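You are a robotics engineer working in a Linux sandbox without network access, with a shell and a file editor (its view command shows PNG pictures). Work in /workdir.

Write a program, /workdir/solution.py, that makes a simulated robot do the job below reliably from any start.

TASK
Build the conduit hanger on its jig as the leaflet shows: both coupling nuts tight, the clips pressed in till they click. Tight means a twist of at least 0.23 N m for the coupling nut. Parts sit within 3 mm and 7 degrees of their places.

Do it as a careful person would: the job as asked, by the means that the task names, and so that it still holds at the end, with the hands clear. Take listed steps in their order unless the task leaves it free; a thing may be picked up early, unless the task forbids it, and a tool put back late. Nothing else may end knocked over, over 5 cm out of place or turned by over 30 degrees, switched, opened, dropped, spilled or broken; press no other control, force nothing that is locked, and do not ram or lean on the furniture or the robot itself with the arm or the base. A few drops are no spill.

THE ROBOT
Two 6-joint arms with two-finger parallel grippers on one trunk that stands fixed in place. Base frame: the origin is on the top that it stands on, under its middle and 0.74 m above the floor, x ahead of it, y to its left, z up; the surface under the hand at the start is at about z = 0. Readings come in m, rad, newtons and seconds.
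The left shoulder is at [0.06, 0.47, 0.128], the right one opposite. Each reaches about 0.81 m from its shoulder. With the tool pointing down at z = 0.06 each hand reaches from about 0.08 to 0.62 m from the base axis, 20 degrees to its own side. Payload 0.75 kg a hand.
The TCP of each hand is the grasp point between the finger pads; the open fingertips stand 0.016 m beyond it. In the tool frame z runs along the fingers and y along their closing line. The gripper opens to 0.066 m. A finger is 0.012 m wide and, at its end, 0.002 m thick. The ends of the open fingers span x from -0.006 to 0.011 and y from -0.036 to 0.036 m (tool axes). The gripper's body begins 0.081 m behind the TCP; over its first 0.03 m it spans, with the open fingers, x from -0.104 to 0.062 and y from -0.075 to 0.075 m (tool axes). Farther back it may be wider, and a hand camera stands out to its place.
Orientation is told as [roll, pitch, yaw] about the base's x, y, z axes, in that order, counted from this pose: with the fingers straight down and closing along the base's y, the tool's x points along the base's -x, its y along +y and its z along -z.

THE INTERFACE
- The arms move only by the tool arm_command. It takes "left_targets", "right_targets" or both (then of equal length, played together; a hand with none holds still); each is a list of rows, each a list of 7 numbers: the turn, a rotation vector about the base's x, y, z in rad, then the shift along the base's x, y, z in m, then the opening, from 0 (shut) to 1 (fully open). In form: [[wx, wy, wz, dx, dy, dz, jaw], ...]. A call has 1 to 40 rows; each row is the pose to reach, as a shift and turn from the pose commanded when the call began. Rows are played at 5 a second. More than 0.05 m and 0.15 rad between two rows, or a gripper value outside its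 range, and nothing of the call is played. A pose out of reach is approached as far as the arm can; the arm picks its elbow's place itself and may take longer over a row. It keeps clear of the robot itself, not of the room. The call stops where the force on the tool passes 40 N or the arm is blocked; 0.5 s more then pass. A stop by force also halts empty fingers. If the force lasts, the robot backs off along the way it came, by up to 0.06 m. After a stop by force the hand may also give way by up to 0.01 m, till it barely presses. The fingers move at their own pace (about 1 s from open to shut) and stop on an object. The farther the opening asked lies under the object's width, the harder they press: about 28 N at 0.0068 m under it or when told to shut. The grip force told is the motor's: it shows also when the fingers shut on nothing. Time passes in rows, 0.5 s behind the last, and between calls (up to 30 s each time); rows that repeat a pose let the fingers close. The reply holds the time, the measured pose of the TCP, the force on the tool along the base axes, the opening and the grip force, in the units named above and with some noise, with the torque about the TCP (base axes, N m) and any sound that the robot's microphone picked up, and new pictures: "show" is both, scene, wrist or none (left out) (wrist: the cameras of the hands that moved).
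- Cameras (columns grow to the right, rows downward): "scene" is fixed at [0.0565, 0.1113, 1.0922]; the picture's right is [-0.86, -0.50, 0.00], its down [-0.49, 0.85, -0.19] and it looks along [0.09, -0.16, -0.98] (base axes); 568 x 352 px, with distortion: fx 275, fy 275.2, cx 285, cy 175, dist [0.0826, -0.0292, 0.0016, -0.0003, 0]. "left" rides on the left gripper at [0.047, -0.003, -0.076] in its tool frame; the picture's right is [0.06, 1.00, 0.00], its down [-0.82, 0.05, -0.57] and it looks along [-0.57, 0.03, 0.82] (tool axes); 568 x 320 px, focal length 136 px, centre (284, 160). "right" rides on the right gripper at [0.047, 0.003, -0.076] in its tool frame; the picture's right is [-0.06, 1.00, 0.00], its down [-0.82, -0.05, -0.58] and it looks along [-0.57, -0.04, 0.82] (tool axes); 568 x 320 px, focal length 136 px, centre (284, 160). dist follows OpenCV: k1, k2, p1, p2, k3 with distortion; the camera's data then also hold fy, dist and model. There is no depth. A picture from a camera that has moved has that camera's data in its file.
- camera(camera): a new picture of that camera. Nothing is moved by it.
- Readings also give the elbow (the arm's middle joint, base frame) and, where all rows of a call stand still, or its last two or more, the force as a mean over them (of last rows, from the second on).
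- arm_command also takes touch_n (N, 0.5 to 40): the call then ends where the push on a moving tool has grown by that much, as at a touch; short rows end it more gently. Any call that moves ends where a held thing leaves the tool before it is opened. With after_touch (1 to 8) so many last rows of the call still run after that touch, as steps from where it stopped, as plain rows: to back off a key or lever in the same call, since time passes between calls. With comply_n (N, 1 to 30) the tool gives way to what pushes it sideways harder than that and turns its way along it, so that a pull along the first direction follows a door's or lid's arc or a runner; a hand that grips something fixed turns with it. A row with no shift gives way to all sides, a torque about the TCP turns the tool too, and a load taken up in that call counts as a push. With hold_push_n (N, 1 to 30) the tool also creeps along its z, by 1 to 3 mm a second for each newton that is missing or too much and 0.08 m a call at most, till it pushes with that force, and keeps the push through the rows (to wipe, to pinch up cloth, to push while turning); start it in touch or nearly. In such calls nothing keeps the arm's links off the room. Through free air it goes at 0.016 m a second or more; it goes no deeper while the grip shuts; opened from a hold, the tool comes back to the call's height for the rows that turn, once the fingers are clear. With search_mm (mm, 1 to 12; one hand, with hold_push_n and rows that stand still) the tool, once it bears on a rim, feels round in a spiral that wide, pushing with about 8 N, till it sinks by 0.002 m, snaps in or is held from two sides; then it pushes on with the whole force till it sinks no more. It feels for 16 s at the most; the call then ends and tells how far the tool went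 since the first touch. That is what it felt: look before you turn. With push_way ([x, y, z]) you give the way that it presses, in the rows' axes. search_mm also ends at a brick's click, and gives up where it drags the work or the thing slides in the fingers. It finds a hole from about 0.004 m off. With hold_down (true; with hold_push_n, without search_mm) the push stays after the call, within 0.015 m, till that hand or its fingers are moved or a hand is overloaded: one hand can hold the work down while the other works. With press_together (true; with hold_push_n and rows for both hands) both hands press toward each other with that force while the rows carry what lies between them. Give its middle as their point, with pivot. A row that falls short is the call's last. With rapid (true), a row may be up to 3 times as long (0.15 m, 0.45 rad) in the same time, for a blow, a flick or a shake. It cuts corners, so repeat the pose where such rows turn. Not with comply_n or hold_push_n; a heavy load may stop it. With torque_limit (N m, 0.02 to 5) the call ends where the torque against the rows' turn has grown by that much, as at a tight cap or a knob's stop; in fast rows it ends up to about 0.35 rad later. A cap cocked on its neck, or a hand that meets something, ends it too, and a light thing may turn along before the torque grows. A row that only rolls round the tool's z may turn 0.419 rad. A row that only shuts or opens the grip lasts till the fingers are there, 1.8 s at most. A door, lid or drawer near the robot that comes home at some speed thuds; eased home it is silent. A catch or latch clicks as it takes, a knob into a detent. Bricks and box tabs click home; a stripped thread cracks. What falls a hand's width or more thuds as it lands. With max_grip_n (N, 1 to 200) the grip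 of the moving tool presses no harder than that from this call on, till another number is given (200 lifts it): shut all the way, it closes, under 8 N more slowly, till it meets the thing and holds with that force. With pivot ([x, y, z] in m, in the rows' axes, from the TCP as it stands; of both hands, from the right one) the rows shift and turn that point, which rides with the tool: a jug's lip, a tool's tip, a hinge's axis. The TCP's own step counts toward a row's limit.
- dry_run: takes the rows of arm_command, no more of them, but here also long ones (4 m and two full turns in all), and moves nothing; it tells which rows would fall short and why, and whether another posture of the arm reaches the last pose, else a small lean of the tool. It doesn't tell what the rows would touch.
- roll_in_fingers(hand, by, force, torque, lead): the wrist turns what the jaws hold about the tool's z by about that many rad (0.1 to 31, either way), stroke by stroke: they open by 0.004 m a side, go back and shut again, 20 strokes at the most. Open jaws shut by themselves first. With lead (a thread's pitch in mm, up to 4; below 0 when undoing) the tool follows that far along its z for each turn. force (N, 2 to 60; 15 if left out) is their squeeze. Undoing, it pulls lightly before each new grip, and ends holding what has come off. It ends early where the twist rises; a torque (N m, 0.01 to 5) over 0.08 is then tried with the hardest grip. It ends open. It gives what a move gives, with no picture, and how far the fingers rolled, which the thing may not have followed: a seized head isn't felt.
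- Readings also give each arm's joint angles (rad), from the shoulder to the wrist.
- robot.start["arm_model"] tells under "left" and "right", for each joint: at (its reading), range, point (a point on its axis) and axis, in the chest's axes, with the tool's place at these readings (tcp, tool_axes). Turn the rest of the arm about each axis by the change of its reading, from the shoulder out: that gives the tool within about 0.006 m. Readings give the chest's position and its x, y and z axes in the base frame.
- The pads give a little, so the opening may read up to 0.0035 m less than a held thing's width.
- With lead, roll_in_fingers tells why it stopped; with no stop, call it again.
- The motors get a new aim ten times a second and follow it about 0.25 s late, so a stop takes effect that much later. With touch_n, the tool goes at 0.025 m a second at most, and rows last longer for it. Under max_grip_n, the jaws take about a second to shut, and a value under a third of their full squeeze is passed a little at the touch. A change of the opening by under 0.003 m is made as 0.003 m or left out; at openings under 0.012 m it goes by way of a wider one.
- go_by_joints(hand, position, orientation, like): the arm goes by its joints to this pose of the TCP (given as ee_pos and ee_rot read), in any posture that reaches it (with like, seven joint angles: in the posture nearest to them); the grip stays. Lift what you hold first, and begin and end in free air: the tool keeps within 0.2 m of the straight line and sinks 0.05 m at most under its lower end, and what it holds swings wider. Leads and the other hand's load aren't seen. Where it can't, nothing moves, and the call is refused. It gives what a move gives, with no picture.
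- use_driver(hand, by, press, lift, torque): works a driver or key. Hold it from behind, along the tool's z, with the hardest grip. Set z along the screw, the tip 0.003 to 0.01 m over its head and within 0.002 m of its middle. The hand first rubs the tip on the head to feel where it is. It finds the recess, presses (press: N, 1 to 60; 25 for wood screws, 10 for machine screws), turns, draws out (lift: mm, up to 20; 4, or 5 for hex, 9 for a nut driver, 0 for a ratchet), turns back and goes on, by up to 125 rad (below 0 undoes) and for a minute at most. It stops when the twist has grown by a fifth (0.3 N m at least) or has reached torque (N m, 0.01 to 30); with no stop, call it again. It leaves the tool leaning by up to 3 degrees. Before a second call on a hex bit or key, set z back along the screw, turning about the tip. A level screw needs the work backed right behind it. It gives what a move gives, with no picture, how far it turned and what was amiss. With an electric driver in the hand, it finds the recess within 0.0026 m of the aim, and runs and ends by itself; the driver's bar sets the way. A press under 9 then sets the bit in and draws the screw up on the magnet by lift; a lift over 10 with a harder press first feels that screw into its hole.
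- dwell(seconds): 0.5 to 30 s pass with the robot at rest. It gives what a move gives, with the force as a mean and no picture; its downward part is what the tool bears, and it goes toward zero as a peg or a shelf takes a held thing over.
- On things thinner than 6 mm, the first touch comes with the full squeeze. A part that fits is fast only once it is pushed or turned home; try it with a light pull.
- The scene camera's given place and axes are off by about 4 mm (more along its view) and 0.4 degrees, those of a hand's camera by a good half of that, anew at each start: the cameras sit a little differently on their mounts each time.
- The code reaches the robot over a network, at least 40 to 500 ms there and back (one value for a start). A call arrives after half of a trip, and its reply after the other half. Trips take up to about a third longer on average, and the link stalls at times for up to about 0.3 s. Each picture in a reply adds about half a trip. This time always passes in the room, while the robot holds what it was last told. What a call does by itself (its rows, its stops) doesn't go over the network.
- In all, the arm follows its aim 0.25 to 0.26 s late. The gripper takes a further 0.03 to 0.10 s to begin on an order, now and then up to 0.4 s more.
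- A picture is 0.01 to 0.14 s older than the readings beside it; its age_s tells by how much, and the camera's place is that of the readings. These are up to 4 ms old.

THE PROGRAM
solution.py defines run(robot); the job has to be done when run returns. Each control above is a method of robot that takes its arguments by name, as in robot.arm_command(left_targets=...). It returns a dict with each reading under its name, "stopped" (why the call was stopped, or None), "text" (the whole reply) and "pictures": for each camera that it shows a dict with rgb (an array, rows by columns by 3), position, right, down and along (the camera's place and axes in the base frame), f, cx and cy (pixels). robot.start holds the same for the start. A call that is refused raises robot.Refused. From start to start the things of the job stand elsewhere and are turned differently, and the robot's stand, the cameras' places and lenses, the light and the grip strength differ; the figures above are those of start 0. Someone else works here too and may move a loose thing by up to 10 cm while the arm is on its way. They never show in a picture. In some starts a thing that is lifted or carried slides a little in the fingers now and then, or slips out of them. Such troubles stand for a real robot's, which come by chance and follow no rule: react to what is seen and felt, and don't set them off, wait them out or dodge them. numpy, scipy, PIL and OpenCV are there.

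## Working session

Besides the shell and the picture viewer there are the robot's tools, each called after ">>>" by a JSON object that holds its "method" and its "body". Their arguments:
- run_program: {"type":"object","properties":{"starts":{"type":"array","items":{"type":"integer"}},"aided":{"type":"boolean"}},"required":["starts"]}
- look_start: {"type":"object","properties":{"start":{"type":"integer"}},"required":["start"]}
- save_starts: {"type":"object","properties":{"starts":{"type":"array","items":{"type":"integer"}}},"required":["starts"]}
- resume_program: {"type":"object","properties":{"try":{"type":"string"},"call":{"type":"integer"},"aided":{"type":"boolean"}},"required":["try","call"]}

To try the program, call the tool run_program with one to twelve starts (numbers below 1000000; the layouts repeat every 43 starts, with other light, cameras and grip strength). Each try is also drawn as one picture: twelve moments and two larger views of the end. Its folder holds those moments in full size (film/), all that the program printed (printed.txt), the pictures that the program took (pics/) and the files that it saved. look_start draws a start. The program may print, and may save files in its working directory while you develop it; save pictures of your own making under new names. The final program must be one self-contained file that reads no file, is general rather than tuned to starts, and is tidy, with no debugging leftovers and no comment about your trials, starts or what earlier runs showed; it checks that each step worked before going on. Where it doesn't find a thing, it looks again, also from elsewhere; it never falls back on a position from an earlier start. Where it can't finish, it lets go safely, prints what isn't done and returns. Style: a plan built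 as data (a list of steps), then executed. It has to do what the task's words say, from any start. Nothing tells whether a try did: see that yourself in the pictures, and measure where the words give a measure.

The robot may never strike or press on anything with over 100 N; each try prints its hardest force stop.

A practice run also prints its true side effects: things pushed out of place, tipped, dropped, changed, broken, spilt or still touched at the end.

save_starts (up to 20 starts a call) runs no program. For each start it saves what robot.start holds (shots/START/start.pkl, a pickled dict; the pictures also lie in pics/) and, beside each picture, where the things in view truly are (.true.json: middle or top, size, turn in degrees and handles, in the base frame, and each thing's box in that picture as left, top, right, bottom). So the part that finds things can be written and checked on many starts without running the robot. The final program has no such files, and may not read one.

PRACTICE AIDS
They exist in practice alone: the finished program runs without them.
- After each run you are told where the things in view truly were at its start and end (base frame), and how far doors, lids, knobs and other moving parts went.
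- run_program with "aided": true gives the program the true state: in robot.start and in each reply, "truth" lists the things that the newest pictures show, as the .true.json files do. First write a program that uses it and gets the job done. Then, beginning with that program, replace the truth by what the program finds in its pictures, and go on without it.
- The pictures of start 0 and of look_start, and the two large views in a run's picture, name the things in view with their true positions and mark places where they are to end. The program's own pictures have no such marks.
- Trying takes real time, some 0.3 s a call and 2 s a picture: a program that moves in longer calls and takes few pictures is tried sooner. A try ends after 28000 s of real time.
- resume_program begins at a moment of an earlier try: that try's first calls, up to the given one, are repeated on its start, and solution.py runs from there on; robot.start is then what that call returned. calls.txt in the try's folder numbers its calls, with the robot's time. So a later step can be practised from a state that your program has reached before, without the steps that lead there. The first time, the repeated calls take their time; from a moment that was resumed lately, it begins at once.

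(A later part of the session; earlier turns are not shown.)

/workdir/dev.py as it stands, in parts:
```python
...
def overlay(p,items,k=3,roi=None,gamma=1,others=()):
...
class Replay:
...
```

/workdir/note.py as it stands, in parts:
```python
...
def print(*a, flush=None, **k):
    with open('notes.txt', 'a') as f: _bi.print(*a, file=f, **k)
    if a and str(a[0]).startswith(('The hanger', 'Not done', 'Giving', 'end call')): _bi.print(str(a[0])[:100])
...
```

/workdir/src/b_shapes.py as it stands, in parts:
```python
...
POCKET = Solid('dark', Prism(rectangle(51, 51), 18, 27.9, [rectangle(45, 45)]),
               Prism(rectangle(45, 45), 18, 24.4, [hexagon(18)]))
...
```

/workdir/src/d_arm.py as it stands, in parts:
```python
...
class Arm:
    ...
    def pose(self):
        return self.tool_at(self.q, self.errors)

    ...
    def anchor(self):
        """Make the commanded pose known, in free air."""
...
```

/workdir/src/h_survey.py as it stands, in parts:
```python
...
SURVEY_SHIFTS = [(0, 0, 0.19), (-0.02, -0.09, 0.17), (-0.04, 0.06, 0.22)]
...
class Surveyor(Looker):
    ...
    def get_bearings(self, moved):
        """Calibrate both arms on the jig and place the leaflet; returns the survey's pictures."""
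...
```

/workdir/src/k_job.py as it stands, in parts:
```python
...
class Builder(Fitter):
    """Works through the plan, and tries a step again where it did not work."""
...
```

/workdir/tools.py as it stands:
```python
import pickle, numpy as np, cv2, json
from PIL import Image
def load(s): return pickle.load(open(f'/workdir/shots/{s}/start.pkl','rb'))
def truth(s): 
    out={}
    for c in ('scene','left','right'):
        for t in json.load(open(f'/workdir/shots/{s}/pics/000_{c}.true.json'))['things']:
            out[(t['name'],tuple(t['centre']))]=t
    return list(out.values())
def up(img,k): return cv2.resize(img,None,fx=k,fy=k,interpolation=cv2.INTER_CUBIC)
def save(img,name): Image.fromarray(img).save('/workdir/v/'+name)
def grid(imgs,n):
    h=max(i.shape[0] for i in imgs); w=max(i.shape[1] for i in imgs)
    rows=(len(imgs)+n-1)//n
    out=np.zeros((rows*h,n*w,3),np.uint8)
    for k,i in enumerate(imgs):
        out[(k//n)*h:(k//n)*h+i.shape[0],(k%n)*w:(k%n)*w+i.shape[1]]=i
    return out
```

```bash
cd /workdir && cat src/i_handling.py src/j_fitting.py
```

```text
# ---------------------------------------------------------------- picking up and putting down

FIRM_GRASP = np.diag(np.r_[np.array([0.7, 2, 0.7]) * DEG, np.array([1.3, 0.4, 1.3]) * MM] ** 2)
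SLIPPED_GRASP = np.diag(np.r_[np.array([2.5, 10, 5]) * DEG, np.array([4, 0.6, 4]) * MM] ** 2)
PADS = np.array([PAD_MIDDLE, 0, TIP - 5 * MM])
FLOORS = [0.0, 8 * MM, 16 * MM]


def soundest(fits):
    """Of fits with ever wider doubts, the first, unless a later one is clearly better."""
    margin = 0.9 / np.sqrt(fits[0].count + 10)
    return fits[np.argmax([fit.support - margin * index ** 0.3 for index, fit in enumerate(fits)])]


def look_alikes(kind):
    names = next(names for names, _ in SEARCHES if kind.name in names)
    return [kind] + [KINDS[name] for name in names if name != kind.name]


def resting_place(arm, bench):
    """A pose on the bare table in which this arm can leave the part as it holds it now; askew only if need be."""
    kind, relief = arm.held.kind, Relief(bench, arm.held)
    tools = np.array([frame(turn, [*spot, 0]) @ rest @ twin @ inverse(arm.grasp) for spot in bench.free_spots(relief)
                      for turn in turns_about_z(12) for rest in kind.rests[:2] for twin in kind.twins])
    tools, leans = tools[tools[:, 2, 2] < 0.1], np.radians([0, 15, -15, 30, -30, 45, -45])
    tools, leans = np.vstack([tools @ frame(rot_y(lean)) for lean in leans]), np.repeat(leans, len(tools))
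    tools[:, 2, 3] -= placed(tools @ arm.grasp, kind.solid.corners)[..., 2].min(1)
    covered = relief.doubtful[cells(placed(tools @ arm.grasp, kind.skin))].max(1) > 0
    costs = (posture_cost(arm, tools, arm.gap) + posture_cost(arm, shift(z=0.03) @ tools, arm.gap) + 3 * tools[:, 2, 2]
             + relief.cost(shift(z=4 * MM) @ tools, arm.gap + SPARE_GAP).clip(0, 60) + 20 * covered + 15 * abs(leans)
             + 3 * np.linalg.norm(tools[:, :3, 3] - arm.pose[:3, 3], axis=1))
    return tools[costs.argmin()] @ arm.grasp


class Handler(Surveyor):
    """Studies loose parts, picks them up and puts them down."""

    def identify(self, pictures, part):
        """What close pictures show at a part's last known place: (likeness, part)."""
        bench, place = self.bench, part.middle
        views = [picture.without(bench.known_things(part.kind.solid.ink)) for picture in pictures]
        floors = [max(0.0, part.bottom), *FLOORS, float(Relief(bench).tight[cells(place)])]
        likeness, found = recognise(views, look_alikes(part.kind), place, 14 * MM, bench, floors)
        fits = [refit(pictures, found, (0.3, 3, 1, 1.5), bench)]
        for _ in range(2):
            fits.append(refit(pictures, Part(found.kind, soundest(fits).pose), (9, 5, 1.5, 2.5), bench))
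        note(' study', found.kind.name, 'rest', found.kind.rest_of(found.pose), '%.2f' % likeness, np.array([f.support * 100 for f in fits]), step_to(soundest(fits).pose, found.pose) * 1e3, Part(found.kind, soundest(fits).pose).middle * 1e3, (found.middle - place) * 1e3)
        return likeness + soundest(fits).support - fits[0].support, Part(found.kind, soundest(fits).pose)

    def study(self, part):
        """Pin a loose part down from two close looks; if it is not there, look for it."""
        bench, name, place = self.bench, part.kind.name, part.middle
        pictures = self.two_looks(place)
        bench.parts.remove(part)
        likeness, found = self.identify(pictures, part)
        if likeness > LEAST_LIKENESS:
            if not self.missing(found.kind.name):
                bench.parts = [other for other in bench.parts if other.kind is not found.kind or other.fitted]
            part.kind, part.studied = found.kind, True
            part.rest_at(found.pose)
            bench.parts.append(part)
            note(tell=part)
        else:
            bench.misleading |= np.linalg.norm(PLACES - place[:2], axis=2) < 12 * MM
        if part.kind.name != name or not part.studied:
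            self.look_around(place)
            raise Trouble('no %s lies where one was seen' % name)

    def go_straight(self, arm, goal, pace=12 * MM, **options):
        self.move(arm, arm.line(goal, pace=pace), **options)

    def approach(self, arm, goal, away, **options):
        """Draw back a little and come to a pose again, so that the joints' friction always acts the same way."""
        back = shift(*away * 7 * MM) @ goal
        self.move(arm, arm.line(back, pace=8 * MM) + arm.line(goal, back, pace=4 * MM), **options)

    def headroom(self, part, pose):
        """How far above a pose a part clears everything beneath it."""
        skin = carry(pose, part.kind.skin)
        return max(0.0, Relief(self.bench, part).wide[cells(skin)].max() - skin[:, 2].min())

    def close_at(self, arm, tool):
        """Move the open fingers in to a pose and, if they get there, shut them; returns their miss in tool axes."""
        self.go_straight(arm, tool, touch_n=14)
        for allowed in np.array([1.4, 1.7, 2, 2.5]) * MM:
            if length(step_to(tool, arm.pose)[3:]) > allowed:
                note('a%.1f' % (length(step_to(tool, arm.pose)[3:]) * 1e3), end=' ')
                self.approach(arm, tool, -tool[:3, 2], touch_n=14)
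        short = step_to(tool, arm.pose)[3:] @ tool[:3, :3]
        note('short', short * 1e3, 'push %.0f' % arm.push, end=' ')
        if length(short) < 4 * MM:
            arm.set_jaws(0)
        note('gap %.1f' % (arm.gap * 1e3), 'N %.0f' % arm.reply[arm.side + '_gripper_force'])
        return short

    def take(self, part, transfer):
        """Grip a part and lift it."""
        arm, tool = transfer.arm, transfer.tool
        arm.opening, part.pose, part.studied = transfer.opening, transfer.source, False
        self.travel(arm, tool @ shift(z=-BACK_OFF), show='wrist')
        fit = refit([arm.picture()], part, (0.3, 3, 2.5, 0.8), self.bench)
        note(' take', arm.side, 'pitch %.0f w %.0f' % (np.degrees(np.arcsin(-tool[2, 0])), transfer.width * 1e3), 'final' * int(transfer.final), '%.2f %d' % (fit.support, fit.count), step_to(fit.pose, part.pose)[2:] * 1e3, end=' ')
        if fit.support < LEAST_SUPPORT * (2 if part.kind.long else 1):
            raise Trouble('the %s has moved' % part.kind.name)
        part.rest_at(fit.pose)
        tool = part.pose @ inverse(transfer.grasp)
        with arm.trying(tool):
            short = self.close_at(arm, tool)
            if not (EMPTY_GAP if transfer.skewed else transfer.width - 4.5 * MM) < arm.gap < transfer.width + 2.5 * MM:
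                self.back_off(arm, transfer.width)
                raise Trouble('the fingers did not close well on the %s' % part.kind.name)
        arm.held = part
        arm.grasp = arm.first_grasp = shift(*short * [1, 0, 1]) @ transfer.grasp
        self.go_straight(arm, shift(z=max(20 * MM, self.headroom(part, part.pose) + 5 * MM)) @ arm.pose, rest=1)

    def see_held(self, arm, picture, goal):
        """Find how the held part sits between the fingers; it may have slid or turned so that a goal is barred."""
        solid, others, fits = arm.held.kind.solid, self.bench.items(arm.held), []
        view = picture.without([item for item in others if item[0].ink == solid.ink and item[0].radius < 0.1])
        for grasp, doubt in ((arm.first_grasp, FIRM_GRASP), (arm.grasp, FIRM_GRASP), (arm.grasp, SLIPPED_GRASP)):
            pose = arm.pose @ grasp
            spread = spread_about(doubt, arm.pose[:3, :3], carry(arm.pose, PADS), pose[:3, 3])
            fits.append(Fit([view], [(solid, ALONE)], pose, spread, others))
        fit = soundest(fits)
        note('  held %.2f %.2f %.2f #%d %d' % (*[f.support for f in fits], fits.index(fit), fit.count), step_to(inverse(arm.pose) @ fit.pose, arm.first_grasp) * 1e3, end=' ')
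        if fit.support > LEAST_SUPPORT:
            arm.grasp = inverse(arm.pose) @ fit.pose
        tools = shift(z=4 * MM) @ [goal @ inverse(arm.grasp)]
        if length(step_to(arm.grasp, arm.first_grasp)[:3]) > 6 * DEG and np.isinf(
                posture_cost(arm, tools, arm.gap) + Relief(self.bench, arm.held).cost(tools, arm.gap)).any():
            raise Trouble('the %s has turned in the fingers' % arm.held.kind.name)
        return fit.support > LEAST_SUPPORT

    def hover(self, arm, pose, tolerance=0.6 * MM):
        """Bring the held part to a pose from above, again and again till it comes to rest near enough."""
        for attempt in range(10):
            self.approach(arm, pose @ inverse(arm.grasp), UP)
            miss = step_to(pose, arm.pose @ arm.grasp)
            aside = length(miss[3:5]) + 0.6 * min(arm.held.kind.reach, HALF_SPAN) * abs(miss[2])
            note('h%.1f' % (1e3 * aside), end=' ')
            if aside < tolerance + 0.1 * MM * attempt and abs(miss[5]) < 2.5 * MM:
                break

    def lower(self, arm, pose, firmness=6.0, deepest=6 * MM):
        """Feel the held part down toward a pose; returns how far above that it came to bear."""
        def height():
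            return (arm.pose @ arm.grasp)[2, 3] - pose[2, 3]
        free, first = arm.push, height()
        aimed = first
        while aimed > -deepest and arm.push - free < firmness:
            step = 7 * MM if 10 * MM < aimed < first - 11 * MM else 2.5 * MM
            self.heed(arm, arm.sink(step))
            aimed -= step
        note('lower %.1f aimed %.1f push %.0f>%.0f' % (height() * 1e3, aimed * 1e3, free, arm.push), step_to(arm.pose @ arm.grasp, pose)[2:5] * 1e3)
        return height()

    def back_off(self, arm, width):
        """Open the fingers around something this wide and draw them away."""
        arm.relax()
        arm.set_jaws(width + SPARE_GAP)
        self.go_straight(arm, arm.pose @ shift(z=-BACK_OFF), show='wrist', learn=False)

    def let_go(self, arm, pose):
        """Release the held part at a pose, and take a picture of it."""
        arm.held.pose, arm.held = pose, None
        self.back_off(arm, arm.gap)
        return arm.picture()

    def put_down(self, arm, pose):
        part = arm.held
        self.travel(arm, shift(z=20 * MM) @ pose @ inverse(arm.grasp), show='wrist')
        seen = self.see_held(arm, arm.picture(), pose)
        with arm.trying(pose @ inverse(arm.grasp)):
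            self.hover(arm, shift(z=(5 if seen else 20) * MM) @ pose, 3 * MM)
            self.lower(arm, pose, 5.0, (3 if seen else 15) * MM)
        fit = refit([self.let_go(arm, pose)], part, (0.3, 4, 2, 0.5), self.bench)
        note('  left %.2f' % fit.support, step_to(fit.pose, pose)[2:] * 1e3)
        part.studied = fit.support > 0.3
        part.rest_at(fit.pose if part.studied else pose)
        note(tell=part)

    def plan_transfer(self, part, goals, aside):
        """The best next pick and place among those whose grip the arm can really get to."""
        for _ in range(12):
            transfer = next_transfer(self.arms, self.bench, part, goals, aside)
            arm, tool = transfer.arm, transfer.tool
            arm.opening = transfer.opening
            if self.can_go(arm, tool @ shift(z=-BACK_OFF), tool, shift(z=20 * MM) @ tool):
                return transfer
            note('(no reach)', end=' ')
            arm.shunned.append(tool)
        raise Trouble('no hand gets to the %s' % part.kind.name)

    def fetch(self, part, goals, aside=False):
        """Regrip a part till a hand holds it as its place needs, or just move it aside; returns the last transfer."""
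        for _ in range(5):
            if not part.studied:
                self.study(part)
            transfer = self.plan_transfer(part, goals, aside)
            self.take(part, transfer)
            if not transfer.final:
                self.put_down(transfer.arm, transfer.target)
            if transfer.final or aside:
                return transfer
        raise Trouble('the %s did not come to lie as planned' % part.kind.name)

    def empty_hands(self):
        """Set down what a hand still holds, and look for what has slipped out of it."""
        for arm in self.arms:
            if arm.held and arm.gap > EMPTY_GAP:
                self.put_down(arm, resting_place(arm, self.bench))
            elif arm.held:
                self.bench.parts.remove(arm.held)
                arm.held = None
                self.look_around(arm.pose[:3, 3] * [1, 1, 0])


# ---------------------------------------------------------------- fitting the parts

FLAT, NUT_WIDTH = np.pi / 3, 17 * MM
RUN_DOWN = (25.0, 63.0)
TIGHT, TWIST_AIM = 0.23, 0.36
HARDEST_PRESS = 35.0


def dithered(pose, kind, attempt):
    """Poses that spiral out from this one, and turn a little to and fro."""
    angle, radius = 2.4 * attempt, 0.6 * MM * np.sqrt(attempt)
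    turn = (0, 1, -1)[attempt % 3] * kind.yaw_doubt * np.sqrt(attempt)
    return nudged(pose, np.r_[0, 0, turn, radius * np.cos(angle), radius * np.sin(angle), 0])


def in_place(kind, pose, goal):
    """Whether a part's pose is as good as its goal."""
    misses = np.array([step_to(pose @ twin, goal) for twin in kind.twins])
    return ((np.linalg.norm(misses[:, 3:5], axis=1) < 3.5 * MM) & (abs(misses[:, 5]) < 3 * MM)
            & (np.linalg.norm(misses[:, :3], axis=1) < min(7 * DEG, 3 * MM / kind.reach))).any()


def yaw_of(tool):
    return np.arctan2(-tool[1, 0], -tool[0, 0])


class Fitter(Handler):
    """Brings a held part to its seat on the jig and fastens it there."""

    def sight_seat(self, arm, target, doubt):
        """Where a picture shows the held part's seat, going by what is on the jig near it."""
        bench, part, picture = self.bench, arm.held, arm.picture()
        if not self.see_held(arm, picture, target):
            raise Trouble('the %s sits oddly in the fingers' % part.kind.name)
        near, others = [], [(part.kind.solid, arm.pose @ arm.grasp)]
        for solid, pose in bench.pockets() + bench.fitted():
            if length((pose - target)[:2, 3]) < max(solid.radius, part.kind.reach):
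                near.append((solid, inverse(target) @ pose))
            else:
                others.append((solid, pose))
        spread = posture_spread(picture, target[:3, 3]) * doubt * (3 if part.kind.long else 1)
        fit = Fit([picture], near, target, spread, others)
        note('seat %.2f %d' % (fit.support, fit.count), step_to(fit.pose, target)[2:] * 1e3)
        return fit.pose if fit.support > LEAST_SUPPORT else target

    def seat(self, arm, target, entry):
        """Lower the held part to a pose, trying round about where it catches; returns that pose as seen."""
        part = arm.held
        self.travel(arm, shift(z=max(self.headroom(part, target), entry) + 12 * MM) @ target @ inverse(arm.grasp), show='wrist')
        seen = self.sight_seat(arm, target, 3)
        for attempt in range(10):
            self.go_straight(arm, shift(z=entry + 6 * MM) @ seen @ inverse(arm.grasp), 6 * MM, show='wrist')
            seen = self.sight_seat(arm, target, 3 + attempt)
            if part.kind.threaded and not self.in_line(arm):
                raise Trouble('the nut is not in line with the wrist')
            aimed = dithered(seen, part.kind, attempt)
            self.hover(arm, shift(z=entry + 3 * MM) @ aimed)
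            height = self.lower(arm, aimed, 6 + 0.5 * attempt)
            if height < -4.5 * MM:
                raise Trouble('the %s met nothing at its seat' % part.kind.name)
            if height < 3.5 * MM:
                return seen
        raise Trouble('the %s would not go in' % part.kind.name)

    def sits(self, part, pictures):
        """Whether pictures show a part at the pose that it is meant to have."""
        fits = [refit(pictures, part, doubts, self.bench) for doubts in ((0.5, 2, 1, 0.7), (4, 5, 2.5, 3))]
        fit = soundest(fits)
        note('  sits %.2f %.2f %d' % (fits[0].support, fits[1].support, fit.count), step_to(fit.pose, part.pose) * 1e3)
        return fit.support > 1.5 * LEAST_SUPPORT and in_place(part.kind, fit.pose, part.pose)

    def press_home(self, arm):
        """Push the held clip down ever harder till it clicks; returns whether it did."""
        for _ in range(16):
            if arm.clicked or length(arm.reply[arm.side + '_wrist_force']) > HARDEST_PRESS:
                break
            moved = arm.sink(2 * MM)
            note('%.0f' % arm.push, end=' ')
            self.heed(arm, moved or arm.clicked)
        note('click' * arm.clicked)
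        return arm.clicked

    def roll_range(self, arm, place):
        """The widest span of the wrist's roll that is free with the fingers down over a place."""
        tool, rolls = tool_pose(place), np.linspace(-2.65, 2.65, 54)
        tools = np.array([tool @ frame(rot_z(roll - arm.joints(tool)[5])) for roll in rolls])
        free = np.isfinite(posture_cost(arm, tools, 30 * MM) + Relief(self.bench, arm.held).cost(tools, 30 * MM))
        runs = ndimage.label(free)[0]
        span = rolls[runs == np.bincount(runs, free).argmax()]
        if not free.any() or np.ptp(span) < 2 * FLAT:
            raise Trouble('the wrist has no room to turn the nut')
        return span[0], span[-1]

    @staticmethod
    def in_line(arm):
        middle = carry(arm.grasp, arm.held.kind.solid.centre)
        return length(middle[:2]) < 2.8 * MM and length(arm.grasp[:2, 2]) < 5 * DEG

    def regrip_nut(self, arm, seat, roll, flats=None, offset=0.0):
        """Let go of the nut and grip it anew on its flats, with the wrist's roll near a reading.

        The flats are given as a yaw of the tool that suits them. With an offset the nut lies deeper in the pads.
        """
        flats = yaw_of(arm.pose) if flats is None else flats
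        flats -= FLAT * np.trunc((roll - arm.q[5]) / FLAT + 0.1 * np.sign(roll - arm.q[5]))
        tool = tool_pose(seat[:3, 3] + UP * NUT_GRIP, flats) @ shift(-offset)
        nut = frame(rot_z(flats - np.pi / 2), seat[:3, 3])
        arm.grasp = inverse(tool) @ nut
        arm.relax()
        arm.set_jaws(30 * MM)
        for _ in range(3):
            try:
                if not arm.anchored:
                    self.go_straight(arm, shift(z=30 * MM) @ arm.pose, learn=False)
                    arm.anchor()
                self.heed(arm, arm.roll(arm.joints(tool)[5] - arm.q[5], 0.39))
                self.hover(arm, nut, (0.7 if offset else 1.2) * MM)
                break
            except Trouble as trouble:
                print('Taking hold of the nut again: %s.' % trouble)
        arm.set_jaws(0)
        note('g%.1f' % (arm.gap * 1e3), end=' ')
        if abs(arm.gap - NUT_WIDTH) > 3.5 * MM:
            raise Trouble('the nut came off the bolt')

    def turn_nut(self, arm, seat, span, angle):
        """Turn the held nut stroke by stroke by an angle, or till it resists: (how far it went, its running twist)."""
        first, last = span if angle > 0 else span[::-1]
        turned, twists = 0.0, []
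        while True:
            before = arm.q[5]
            stroke = min(angle - turned, FLAT * np.trunc((last - before) / FLAT + 0.1 * np.sign(angle)), key=abs)
            free = arm.roll(stroke, 0.3, torque_limit=0.15 if angle > 0 else 0.5)
            turned += arm.q[5] - before
            note('[%.1f %.2f %.0f]' % (turned, arm.twist, arm.push), end=' ')
            if not free or abs(angle - turned) < 0.1:
                return turned, np.median(twists or [0.05])
            twists.append(arm.twist)
            self.regrip_nut(arm, seat, first)
            self.heed(arm, arm.sink(1.5 * MM))

    def twist_nut(self, arm, aim):
        """Twist the held nut in small steps up to a torque or till the fingers give: (torque borne, its flats)."""
        twists, narrowest, flats = [0.0], arm.gap, yaw_of(arm.pose)
        while len(twists) < 40 and min(twists[-2:]) < aim and arm.gap < narrowest + 0.9 * MM and arm.roll(0.035, 0.1):
            twists.append(arm.twist)
            if arm.gap < narrowest + 0.2 * MM:
                narrowest, flats = min(narrowest, arm.gap), yaw_of(arm.pose) + 0.06
            note('%.2f/%.1f' % (arm.twist, arm.gap * 1e3), end=' ')
        note()
        return np.convolve(twists, [0.5, 0.5]).max(), flats

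    def screw_tight(self, arm, seat, span):
        """Run the held nut down the bolt and tighten it; returns the twist that it bore."""
        turned, friction = self.turn_nut(arm, seat, span, RUN_DOWN[1])
        note()
        if not RUN_DOWN[0] < turned < RUN_DOWN[1] - 0.2:
            self.regrip_nut(arm, seat, span[1])
            self.turn_nut(arm, seat, span, -turned - 2 * np.pi)
            self.go_straight(arm, shift(z=25 * MM) @ arm.pose)
            raise Trouble('the nut did not run down its thread')
        twists, flats = [], None
        for offset in np.array([2.5, 3.2, 1.8, 2.5, 3.2, 1.2]) * MM:
            self.regrip_nut(arm, seat, span[0] + 0.4 * np.ptp(span), flats, offset)
            twist, flats = self.twist_nut(arm, friction + TWIST_AIM)
            twists.append(twist - friction)
            if max(twists) > TIGHT + 0.11 - 0.02 * len(twists):
                break
        return max(twists)
```

```bash
cd /workdir && cat src/k_job.py; cat t50.py; cat summ.py | head -40
```

```text
# ---------------------------------------------------------------- the job

# A step names a part and its seat, in mm: the place along the jig, the height, how far short of that the lowering
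# ends, and how far above there the part first meets its neighbours. Last comes the method that fits it.
Step = collections.namedtuple('Step', 'part along height short entry method')

PLAN = [
    Step('bolt', -125, 18.0, 0.0, 6.4, 'lay'),
    Step('bolt', 125, 18.0, 0.0, 6.4, 'lay'),
    Step('square washer', -125, 24.4, 2.7, 39.0, 'lay'),
    Step('square washer', 125, 24.4, 2.7, 39.0, 'lay'),
    Step('strut', 0, 30.4, 0.0, 16.6, 'lay'),
    Step('saddle washer', -125, 40.8, 0.0, 14.6, 'lay'),
    Step('saddle washer', 125, 40.8, 0.0, 14.6, 'lay'),
    Step('coupling nut', -125, 56.8, 8.2, 1.0, 'screw'),
    Step('coupling nut', 125, 56.8, 8.2, 1.0, 'screw'),
    Step('small clip', -75, 43.4, 0.5, 7.5, 'press'),
    Step('large clip', -25, 43.4, 0.5, 7.5, 'press'),
    Step('large clip', 25, 43.4, 0.5, 7.5, 'press'),
    Step('small clip', 75, 43.4, 0.5, 7.5, 'press'),
]
MOST_TRIES = 17


def describe(step):
    return 'the %s at %+d mm' % (step.part, step.along)


class Builder(Fitter):
    """Works through the plan, and tries a step again where it did not work."""

    def __init__(self, robot):
        super().__init__(robot)
        self.done, self.doubts = {}, []

    def goal(self, step):
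        return self.bench.jig @ shift(step.along * MM, 0, step.height * MM)

    def goals(self, step):
        """The poses to which a step's part may be lowered; a nut may come at any turn."""
        turns = (0, 20, 40) if KINDS[step.part].threaded else (0,)
        return [self.goal(step) @ frame(rot_z(turn * DEG), UP * step.short * MM) for turn in turns]

    def loose(self, name=None):
        return [part for part in self.bench.parts if not part.fitted and name in (None, part.kind.name)]

    def move_aside(self, part):
        self.fetch(part, self.goals(next(step for step in PLAN if step.part == part.kind.name)), aside=True)

    def grip_cost(self, part, others):
        """How hard a part is to pick up among these others."""
        bench = copy.copy(self.bench)
        bench.parts = others
        return first_grips(self.arms, part, Relief(bench, part)).costs.min()

    def make_room(self):
        """Move those parts aside that the growing hanger would keep the hands from."""
        for part in self.loose():
            last = max(index for index, step in enumerate(PLAN) if step.part == part.kind.name)
            hanger = [Part(KINDS[step.part], self.goal(step)) for step in PLAN[:last]]
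            note(part.kind.name[:3], '%.1f %.1f' % (self.grip_cost(part, self.bench.parts), self.grip_cost(part, hanger)), end='; ')
            if part in self.bench.parts and self.grip_cost(part, hanger) > self.grip_cost(part, self.bench.parts) + 3:
                try:
                    self.move_aside(part)
                except Trouble as trouble:
                    print('A %s was not moved aside: %s.' % (part.kind.name, trouble))
                    self.empty_hands()

    def choose(self, step):
        """The loose part to use for a step, closely studied."""
        if not self.loose(step.part):
            self.search(step.part)
        part = min(self.loose(step.part), key=lambda part: length(part.middle - self.goal(step)[:3, 3]) + 0.1 * part.tries)
        part.tries += 1
        if not part.studied:
            self.study(part)
        return part

    def unblock(self, part):
        """If a loose neighbour keeps the hands from a part, move it aside."""
        if np.isinf(self.grip_cost(part, self.bench.parts)):
            for other in self.loose():
                if np.isfinite(self.grip_cost(part, [each for each in self.bench.parts if each is not other])):
                    self.move_aside(other)
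                    return

    def inspect(self):
        """Look at the uppermost parts that lie unfastened on the jig, and undo the steps of any that are displaced."""
        for step, part in list(self.done.items()):
            covered = any(later.height > step.height and abs(later.along - step.along) * MM < max(part.kind.reach, other.kind.reach)
                          for later, other in self.done.items())
            if step.method == 'lay' and not covered and not self.sits(part, self.two_looks(part.middle)):
                print('Displaced: %s.' % describe(step))
                part.fitted = part.studied = False
                del self.done[step]

    def lay(self, arm, step, target):
        return shift(z=-step.short * MM) @ self.seat(arm, target, step.entry * MM)

    def screw(self, arm, step, target):
        span = self.roll_range(arm, target[:3, 3] + UP * NUT_GRIP)
        turn = arm.joints(target @ inverse(arm.grasp))[5] - span[0]
        seat = self.lay(arm, step, nudged(target, np.r_[0, 0, turn, 0, 0, 0]))
        twist = self.screw_tight(arm, seat, span)
        print('The twist on %s came to %.2f N m.' % (describe(step), twist))
        if twist < TIGHT:
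            self.doubts.append('%s may not be tight' % describe(step))
        return frame(rot_z(yaw_of(arm.pose) - np.pi / 2), seat[:3, 3])

    def press(self, arm, step, target):
        arm.clicked = False
        seat = self.lay(arm, step, target)
        if not self.press_home(arm):
            arm.relax()
            self.go_straight(arm, shift(z=20 * MM) @ arm.pose, learn=False)
            raise Trouble('it did not click')
        return seat

    def fit(self, part, step):
        """Fetch a part, fit it, let go and check how it sits."""
        self.unblock(part)
        transfer = self.fetch(part, self.goals(step))
        arm = transfer.arm
        picture = self.let_go(arm, getattr(self, step.method)(arm, step, transfer.target))
        if not arm.anchored:
            arm.anchor()
        note(tell=part)
        if step.method == 'lay' and not self.sits(part, [picture, self.look_at(part.middle, [picture], arm)[1]]):
            raise Trouble('it does not sit in its place')

    def carry_out(self, step):
        part, goal = self.choose(step), self.goal(step)
        if step.method != 'lay' or not in_place(part.kind, part.pose, goal):
            self.fit(part, step)
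        part.pose = frame(rot_z(yaw_of(part.pose)), goal[:3, 3]) if part.kind.threaded else goal
        part.fitted, self.done[step] = True, part

    def build(self):
        self.survey()
        self.make_room()
        tries = collections.Counter()
        while len(self.done) < len(PLAN):
            step = next(step for step in PLAN if step not in self.done)
            note(step=step, builder=self)
            tries[step] += 1
            if tries[step] > MOST_TRIES:
                raise Trouble('%s did not work out' % describe(step))
            try:
                self.empty_hands()
                if tries[step] % 3 == 0:
                    self.inspect()
                else:
                    self.carry_out(step)
            except (Trouble, ValueError) as trouble:
                note(trace=trouble)
                print('Trouble with %s: %s.' % (describe(step), trouble))

    def withdraw(self):
        """Leave the hands empty and clear of the work."""
        for arm in self.arms:
            for _ in range(4):
                try:
                    if arm.held and arm.gap > EMPTY_GAP:
                        self.put_down(arm, resting_place(arm, self.bench))
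                    self.travel(arm, PARKING[arm.side])
                    break
                except Trouble as trouble:
                    print('Trouble withdrawing the %s arm: %s.' % (arm.side, trouble))


def run(robot):
    builder = Builder(robot)
    try:
        builder.build()
    except Trouble as trouble:
        print('Giving up: %s.' % trouble)
    builder.withdraw()
    left = [describe(step) for step in PLAN if step not in builder.done] + builder.doubts
    print('Not done: %s.' % '; '.join(left) if left else 'The hanger is built.')
from dev import *
import sys
run,lo,hi=sys.argv[1],int(sys.argv[2]),int(sys.argv[3]); side=sys.argv[4]; ims=[]
for i,(n,k,r) in enumerate(records(run)):
    if lo<=i<=hi:
        rows=k.get(side+'_targets')
        print(i,n,'rows',rows and len(rows),np.round(rows[-1],3) if rows else '',{a:b for a,b in k.items() if 'targets' not in a and a not in('like',)})
        if 'refused' in r: print(r['refused']); continue
        print('    pos',np.round(r[side+'_ee_pos'],3),'rot',np.round(r[side+'_ee_rot'],2),'q',np.round(r[side+'_joint angles'],2),'F',r[side+'_wrist_force'],'gap',r[side+'_finger_gap'])
        print('    ',[l[:400] for l in r['text'].split('\n') if 'stopped' in l or 'reach' in l or 'heard' in l])
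        for c,p in r['pictures'].items():
            im=p['rgb'].copy(); cv2.putText(im,str(i),(5,25),0,0.8,(255,255,0),2); ims.append(im)
    if i>hi: break
if ims: save(grid(ims,3),'a.png')
"""summ.py RUN...: compact view of runs"""
import sys,re,glob,os
def text(d):
    f=d+'/notes.txt'; return open(f if os.path.exists(f) else d+'/printed.txt').read()
for pat in sys.argv[1:]:
  for d in sorted(glob.glob('/workdir/runs/%s*'%pat),key=lambda d:int(d.split('start')[1])):
    t=text(d); parts=re.split(r'\n== step ',t); out=[]; extra=[]
    for p in parts[1:]:
        k,call=p.split()[0],re.search(r'call (\d+)',p).group(1)
        takes=''.join(m[0][0].upper() for m in re.findall(r' take (left|right)( )',p)); pecks=len(re.findall(r'seat \d',p))-1
        st=[float(x) for x in re.findall(r' study [a-z ]+ rest \d (-?[\d.]+)',p)]
        s='%s:%s'%(k,takes)+('x%d'%pecks if pecks>1 else '')+('(s%.2f)'%min(st) if st and min(st)<.8 else '')
        m=re.search(r'\[([\d.]+) -?0\.\d\d \S+\] *\n',p); tw=re.search(r'came to ([\d.]+)',p)
        if tw: s+='[%s %s]'%(m and m.group(1),tw.group(1))
        out.append(s)
        for l in p.split('\n'):
            for m in re.findall(r'\{#\d+ (?!heard: snap|stopped in row \d+ \(\w+ hand\): the torque)[^}]*\}',l): extra.append('   %s@%s %s'%(k,call,m[:130]))
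            m=re.search(r'(Trouble with[^:]*:|Giving|Not done|Traceback|could not).*',l)
            if m: extra.append('   %s@%s %s'%(k,call,re.sub(r'Trouble with[^:]*: ','T ',m.group(0))[:130]))
    N=re.findall(r' N (\d+)',t); pre=[l[:150] for l in parts[0].split('\n') if re.search(r'left out|again|aside|Giving|Traceback|\{#',l)]
    print(os.path.basename(d),'BUILT' if 'hanger is built' in t else 'FAILED','N',sorted(N)[len(N)//2] if N else '',re.findall(r'end call.*',t),'aside%d'%parts[0].count(' take ')); print('  ',' '.join(out)); 
    for l in pre+extra: print(l)
```

```bash
cd /workdir && cut -c1-260 runs/027_start74/notes.txt | head -60; ls runs/027_start74; cat dev.py | head -90
```

```text
jig 0.58 0.58 122; jig 0.41 0.41 98; jig 0.51 0.42 486; jig 0.50 0.36 456; jig 0.00 0.00 0; jig 0.58 0.55 182; jig 0.49 0.33 162; jig 0.60 0.45 413; jig 0.65 0.45 652; jig 0.03 0.06 245; leaflet 0.39 [600 -88]
0.54 [3.3 5.5 1.4]; 0.52 [0.4 -3.5 -1.2]; 0.56 [5.1 0.8 1.9]; 0.52 [-0.4 1.3 -0.8]; 0.41 [0.6 -0.3 -2.3]; 0.47 [-0.6 -0.1 -1.0]; 0.50 [0.0 -0.1 0.6]; 0.44 [0.3 -0.2 0.4]; [32 -11 13 24 15 -45]
0.16 [-2.1 10 7.5]; 0.10 [-0.8 0.0 0.4]; 0.08 [3.2 -1.0 3.3]; 0.20 [1.2 1.8 3.8]; 0.08 [-5.7 3.9 -2.7]; 0.04 [2.5 -7.5 4.4]; 0.18 [7.8 -9.6 -0.2]; 0.12 [3.2 3.9 -0.2]; [10 -84 133 11 -93 9.8]
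leaflet 0.41 [616 -88]
 spot strut 1.00 0.00 [353 -6.8 12]
 spot strut 0.67 0.30 [-94 238 11]
 spot strut 0.23 0.00 [102 605 9.8]
 spot saddle washer 0.79 0.00 [420 181 8.3]
 spot saddle washer 0.94 0.00 [435 33 6.4]
 spot square washer 0.74 0.00 [284 277 21]
 spot square washer 0.90 0.00 [310 225 2.0]
 spot small clip 1.09 0.00 [366 -197 11]
 spot small clip 0.83 0.00 [429 -255 14]
 spot large clip 1.05 0.00 [192 -305 11]
 spot large clip 0.76 0.00 [80 -18 12]
 spot coupling nut 0.99 0.00 [324 -555 9.9]
 spot coupling nut 0.77 0.00 [428 -59 8.0]
 spot coupling nut 0.53 0.30 [413 -284 15]
 spot coupling nut 0.40 0.30 [20 354 8.5]
 spot coupling nut 0.63 0.00 [382 379 8.2]
 spot bolt 0.55 0.30 [-61 -394 6.8]
 spot bolt 0.49 0.00 [266 -151 35]
 spot coupling nut 0.30 0.30 [206 615 8.4]
 spot coupling nut 0.41 0.30 [-56 415 8.9]
holder 0.28 [342 -344]
str 0.0 0.0; sad 0.2 0.2; sad 0.0 0.0; squ inf inf; squ 0.0 0.0; sma 0.0 0.0; sma 0.0 0.0; lar 0.0 0.0; lar 0.3 0.4; cou 0.0 0.0; cou 0.0 0.0; 
== step 0 bolt call 41 t 123 cpu 33
 spot coupling nut 0.70 0.30 [425 -289 9.0]
 spot bolt 0.60 0.30 [-70 -410 6.0]
 spot coupling nut 0.26 0.30 [13 356 8.6]
 spot bolt 0.50 0.00 [265 -157 35]
 spot bolt 0.40 0.30 [190 602 6.8]
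 spot coupling nut 0.74 0.00 [385 237 8.2]
 spot coupling nut 0.28 0.30 [-56 -652 8.7]
 spot strut 0.89 0.00 [357 -7.2 10]
 spot strut 0.49 0.30 [-84 -270 11]
 spot strut 0.24 0.00 [85 606 11]
 spot saddle washer 1.00 0.00 [432 33 7.2]
 spot saddle washer 0.88 0.00 [435 181 8.6]
 spot square washer 0.82 0.00 [306 224 15]
 spot square washer 0.77 0.00 [280 280 16]
 spot small clip 0.79 0.00 [429 -255 14]
 spot small clip 1.18 0.00 [366 -197 13]
 spot large clip 0.92 0.00 [80 -12 9.6]
 spot large clip 1.00 0.00 [192 -306 11]
 spot coupling nut 0.53 0.30 [414 -278 15]
 spot coupling nut 0.96 0.00 [323 -555 9.6]
 spot coupling nut 0.49 0.30 [41 354 9.4]
 spot coupling nut 0.71 0.00 [426 -60 8.9]
 spot bolt 0.49 0.00 [387 246 23]
 spot coupling nut 0.52 0.30 [207 582 9.2]
 spot coupling nut 0.52 0.30 [-58 -393 8.1]
 spot coupling nut 0.61 0.00 [372 383 8.4]
 spot coupling nut 0.33 0.30 [146 581 8.6]
 spot strut 1.10 0.00 [352 -7.2 12]
 spot strut 0.58 0.30 [-84 -265 11]
 spot strut 0.22 0.00 [37 606 12]
 spot saddle washer 0.94 0.00 [436 36 7.9]
 spot saddle washer 0.87 0.00 [423 180 7.8]
 spot square washer 0.84 0.00 [280 277 17]
calls.txt
film
film.png
log.pkl
notes.txt
pics
printed.txt
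solution.py
state106.pkl
state155.pkl
state159.pkl
state162.pkl
state165.pkl
state168.pkl
state171.pkl
state174.pkl
state177.pkl
state180.pkl
state183.pkl
state186.pkl
state41.pkl
survey.pkl
import sys,glob,pickle,os
os.environ.setdefault('OMP_NUM_THREADS','1'); os.environ.setdefault('OPENBLAS_NUM_THREADS','1')
for f in sorted(glob.glob('/workdir/src/*.py')): exec(compile(open(f).read(),f,'exec'))
from tools import save,grid,up,truth,load
np.set_printoptions(linewidth=200,suppress=True,precision=2)
def overlay(p,items,k=3,roi=None,gamma=1,others=()):
    im=cv2.resize((255*(p.rgb/255.)**gamma).astype(np.uint8),None,fx=k,fy=k,interpolation=cv2.INTER_CUBIC); b=inverse(p.pose); sc=[(s,b@T) for s,T in items]; al=[]
    for it in sc:
        pts,n,sd=visible_edges(p,it,sc+[(s,b@T) for s,T in others],1.5); al.append(p.pixels(pts))
        for u,s in zip(al[-1],sd): cv2.circle(im,tuple(np.round(((u+.5)*k-.5)*16).astype(int)),12,(255,0,0) if s else (255,0,255),-1,cv2.LINE_AA,4)
    if roi is not None and np.isscalar(roi):
        c=p.project(carry(items[0][1],items[0][0].centre)); x=int(np.clip(c[0]-roi/2,0,568-roi)); y=int(np.clip(c[1]-roi/2,0,320-roi)); roi=(x,y,x+roi,y+roi)
    if roi is not None: im=im[roi[1]*k:roi[3]*k,roi[0]*k:roi[2]*k]
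    return im
def at(x,y,z,yaw): return frame(rot_z(yaw*DEG),[x,y,z])
def records(path):
    f=open(path if path.endswith('.pkl') else f'/workdir/runs/{path}/log.pkl','rb')
    while True:
        try: n,k,r=pickle.load(f)
        except EOFError: return
        for p in r['pictures'].values(): p['rgb']=cv2.imdecode(p['rgb'],1)
        yield n,k,r
class Replay:
    class Refused(Exception): pass
    def __init__(s,path): s.it=records(path); s.start=next(s.it)[2]; s.n=0
    def __getattr__(s,name):
        def call(**k):
            try: n,k0,r=next(s.it)
            except StopIteration: raise SystemExit('log ends')
            s.n+=1; s.last=r
            if n!=name: raise SystemExit(f'replay differs at {s.n}: {n} {name}')
            if 'refused' in r: raise s.Refused(r['refused'])
            return r
        return call
def note(*a,pictures=None,looker=None,**k):
    if pictures is None and VERBOSE: print(*a,**k)
VERBOSE=True
def survey_of(run):
    L,jig,leaf=pickle.load(open(f'/workdir/runs/{run}/survey.pkl','rb')); out=[]
    for d in L:
        p=Picture.__new__(Picture); p.__dict__=dict(d,rgb=cv2.imdecode(d['rgb'],1),free=np.unpackbits(d['free']).reshape(320,568)>0,inks={}); out.append(p)
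    for half in (out[:10],out[10:]):
        W=None
        for p in [half[1]]+half:
            c=p.rgb[:170:2,::2][p.free[:170:2,::2]]+8.; c=c[c[:,1]>=.5*np.percentile(c[:,1],80)]; w=np.log(c[:,0]/c[:,2]); W=np.median(w) if W is None else W
            p.wood=np.median(c[(w>W-.15)&(w<W+.28)],0).astype(np.float32)
    return out,jig,leaf
def solid_named(n): return POCKET if n=='pocket' else SOLIDS[n]
class Fits:
    def __init__(s,run): s.f,s.p=pickle.load(open(f'/workdir/runs/{run}/fits.pkl','rb')); s.c={}
    def pic(s,i,pose=None):
        if i not in s.c:
            d=s.p[i]; s.c[i]=Picture({**d['shot'],'rgb':cv2.imdecode(d['shot']['rgb'],1)},d['q'],d['tool'],d['mount'],d['gap'],d.get('warmth'))
        p=copy.copy(s.c[i])
        if pose is not None: p.pose=pose
        return p
    def sel(s,caller,name=None,lo=0,hi=1e9): return [f for f in s.f if caller in f['stack'] and (name is None or f['members'][0][0]==name) and lo<=f['call']<=hi]
    def args(s,f): return [s.pic(*x) for x in f['pics']],[(solid_named(n),T) for n,T in f['members']],f['guess'],f['spread'],[(solid_named(n),T) for n,T in f['others']]
    def show(s,f,k=4,roi=110,pose=None,which=0,plain=False):
        ps,m,g,sp,o=s.args(f); pose=f['pose'] if pose is None else pose
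        if plain: 
            p=ps[which]; c=p.project(carry(pose@m[0][1],m[0][0].centre)); x=int(np.clip(c[0]-roi/2,0,568-roi)); y=int(np.clip(c[1]-roi/2,0,320-roi))
            return cv2.resize(p.rgb[y:y+roi,x:x+roi],None,fx=k,fy=k,interpolation=cv2.INTER_CUBIC)
        im=np.ascontiguousarray(overlay(ps[which],[(a,pose@b) for a,b in m],k,roi,others=o)); cv2.putText(im,'%d %.2f'%(f['call'],f['support']),(3,14),0,0.5,(255,255,0),1); return im
```

```bash
cd /workdir && cat > t62.py <<'EOF'
"""replay the survey of a run, drawing every jig fit: t62.py RUN"""
from dev import *
import dev,sys
run=sys.argv[1]; ims=[]
F0=dev.Fit
class F(F0):
    def __init__(s,pictures,members,guess,spread,others=()):
        F0.__init__(s,pictures,members,guess,spread,others)
        if members[0][0] is POCKET:
            im=np.ascontiguousarray(overlay(pictures[0],[(a,s.pose@b) for a,b in members],1)); cv2.putText(im,'%d: %.2f %d'%(R.n,s.support,s.count),(3,20),0,0.7,(255,255,0),2); ims.append(im)
dev.Fit=F
R=Replay(run); b=Builder(R)
try:
    for arm in b.arms: arm.anchor()
    b.get_bearings(SURVEY_SHIFTS[0])
except (Trouble,SystemExit) as e: print('!!',e)
lo,hi=int(sys.argv[2]),int(sys.argv[3]); print(len(ims))
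save(grid([ims[i] for i in eval(sys.argv[4])] if len(sys.argv)>4 else ims[lo:hi],3),'a.png')
EOF
python t62.py 027_start74 0 0 "[2,3,7,8,18,19,20,21,22,23,24,25]"
```

```text
jig 0.58 0.58 122; jig 0.41 0.41 98; jig 0.51 0.42 486; jig 0.50 0.36 456; jig 0.00 0.00 0; jig 0.58 0.55 182; jig 0.49 0.33 162; jig 0.60 0.45 413; jig 0.65 0.45 652; jig 0.03 0.06 245; leaflet 0.39 [600. -88.]
0.54 [3.34 5.55 1.42]; 0.52 [ 0.41 -3.54 -1.16]; 0.56 [5.09 0.76 1.94]; 0.52 [-0.42  1.28 -0.76]; 0.41 [ 0.61 -0.26 -2.25]; 0.47 [-0.56 -0.07 -1.01]; 0.50 [ 0.03 -0.06  0.58]; 0.44 [ 0.27 -0.24  0.44]; [ 31.88 -11.49  13.23  23.69  14.92 -45.45]
0.16 [-2.09 10.29  7.51]; 0.10 [-0.8   0.01  0.38]; 0.08 [ 3.19 -1.03  3.26]; 0.20 [1.18 1.78 3.84]; 0.08 [-5.72  3.9  -2.69]; 0.04 [ 2.55 -7.46  4.36]; 0.18 [ 7.75 -9.64 -0.21]; 0.12 [ 3.19  3.94 -0.2 ]; [ 10.34 -83.97 132.92  10.68 -92.82   9.82]
leaflet 0.41 [616. -88.]
26
```

View /workdir/v/a.png

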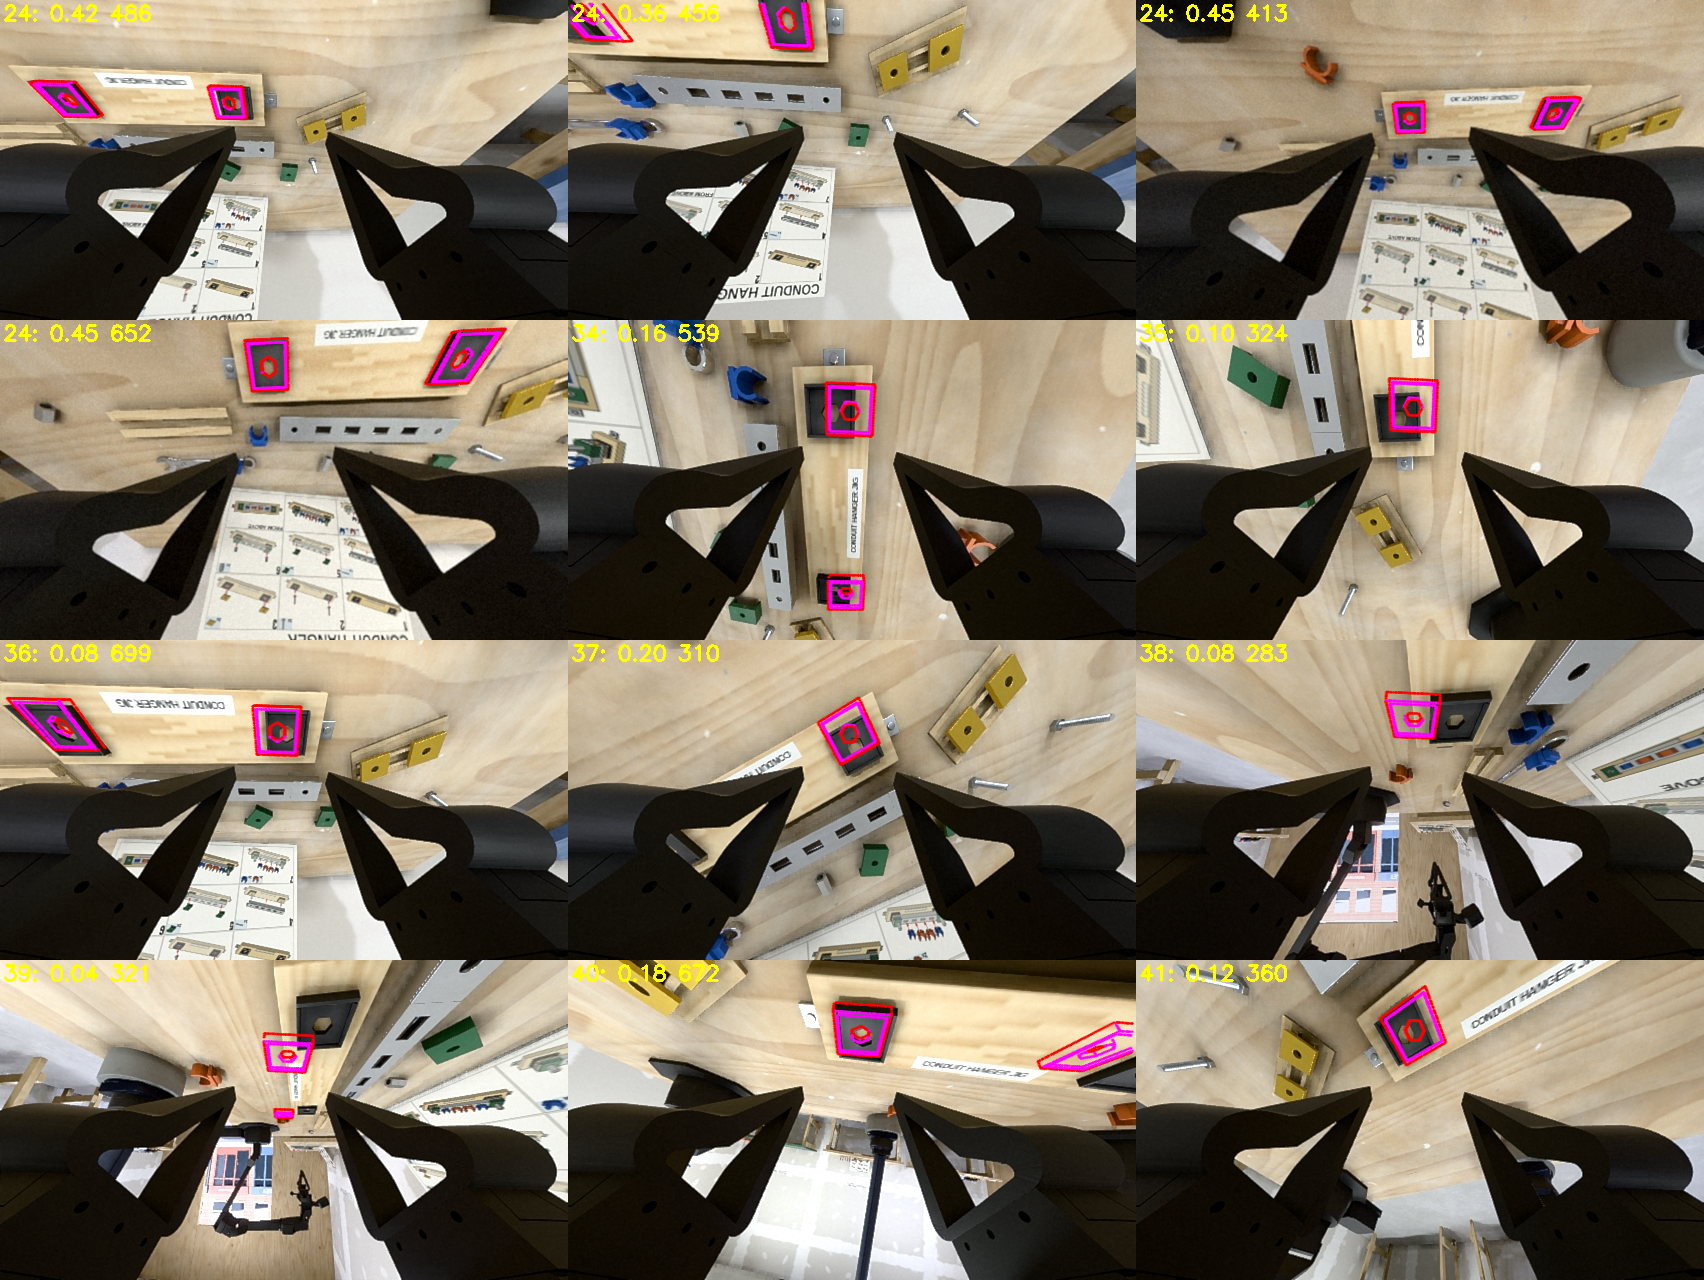

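```bash
cd /workdir && cut -c1-700 runs/027_start85/notes.txt | head -30; python t62.py 027_start85 0 0 "[1,2,3,5,6,7,8,10,11,12,13,14]" > /dev/null
```

```text
jig 0.28 0.59 85; jig 0.06 0.50 23; jig 0.52 0.40 364; jig 0.57 0.43 624; jig 0.03 0.03 82; jig 0.18 0.05 95; jig 0.16 0.08 112; jig 0.29 0.11 404; jig 0.38 0.13 314; jig 0.01 0.08 97; Surveying again: the jig was not found.
jig 0.48 0.27 202; jig 0.42 0.28 165; jig 0.49 0.39 355; jig 0.60 0.45 567; jig 0.22 0.21 137; jig 0.42 0.13 422; jig 0.37 0.10 308; jig 0.35 0.15 83; jig 0.56 0.20 268; jig 0.32 0.19 93; leaflet 0.15 [452 -348]
0.03 [11 -3.6 2.1]; 0.04 [-0.0 -9.2 8.3]; 0.05 [10 9.1 -4.4]; 0.00 [-5.3 2.2 2.9]; 0.01 [13 -17 1.0]; 0.05 [1.5 -3.3 8.6]; {#54 stopped in row 4 (right hand): the force on the tool passed its limit at 49 N (the readings are from after the stop); the commanded pose is now the me} 0.01 [1.7 -0.0 -0.4]; [136 19 -139 12 -403 -183]
Surveying again: the right arm saw too little of the jig.
A survey view was left out: a pose was out of reach.
A survey view was left out: a pose was out of reach.
A survey view was left out: a pose was out of reach.
jig 0.37 0.34 152; jig 0.47 0.39 354; jig 0.49 0.42 460; jig 0.46 0.23 277; jig 0.00 0.00 0; jig 0.26 0.04 253; jig 0.26 0.05 266; jig 0.22 0.06 323; jig 0.01 0.06 216; jig 0.00 0.02 180; Surveying again: the jig was not found.
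Giving up: the work place could not be made out.
Not done: the bolt at -125 mm; the bolt at +125 mm; the square washer at -125 mm; the square washer at +125 mm; the strut at +0 mm; the saddle washer at -125 mm; the saddle washer at +125 mm; the coupling nut at -125 mm; the coupling nut at +125 mm; the small clip at -75 mm; the large clip at -25 mm; the large clip at +25 mm; the small clip at +75 mm.
end call 88 t 186 cpu 12 MB 168Traceback (most recent call last):
  File "/workdir/t62.py", line 18, in <module>
    save(grid([ims[i] for i in eval(sys.argv[4])] if len(sys.argv)>4 else ims[lo:hi],3),'a.png')
               ~~~^^^
IndexError: list index out of range
```

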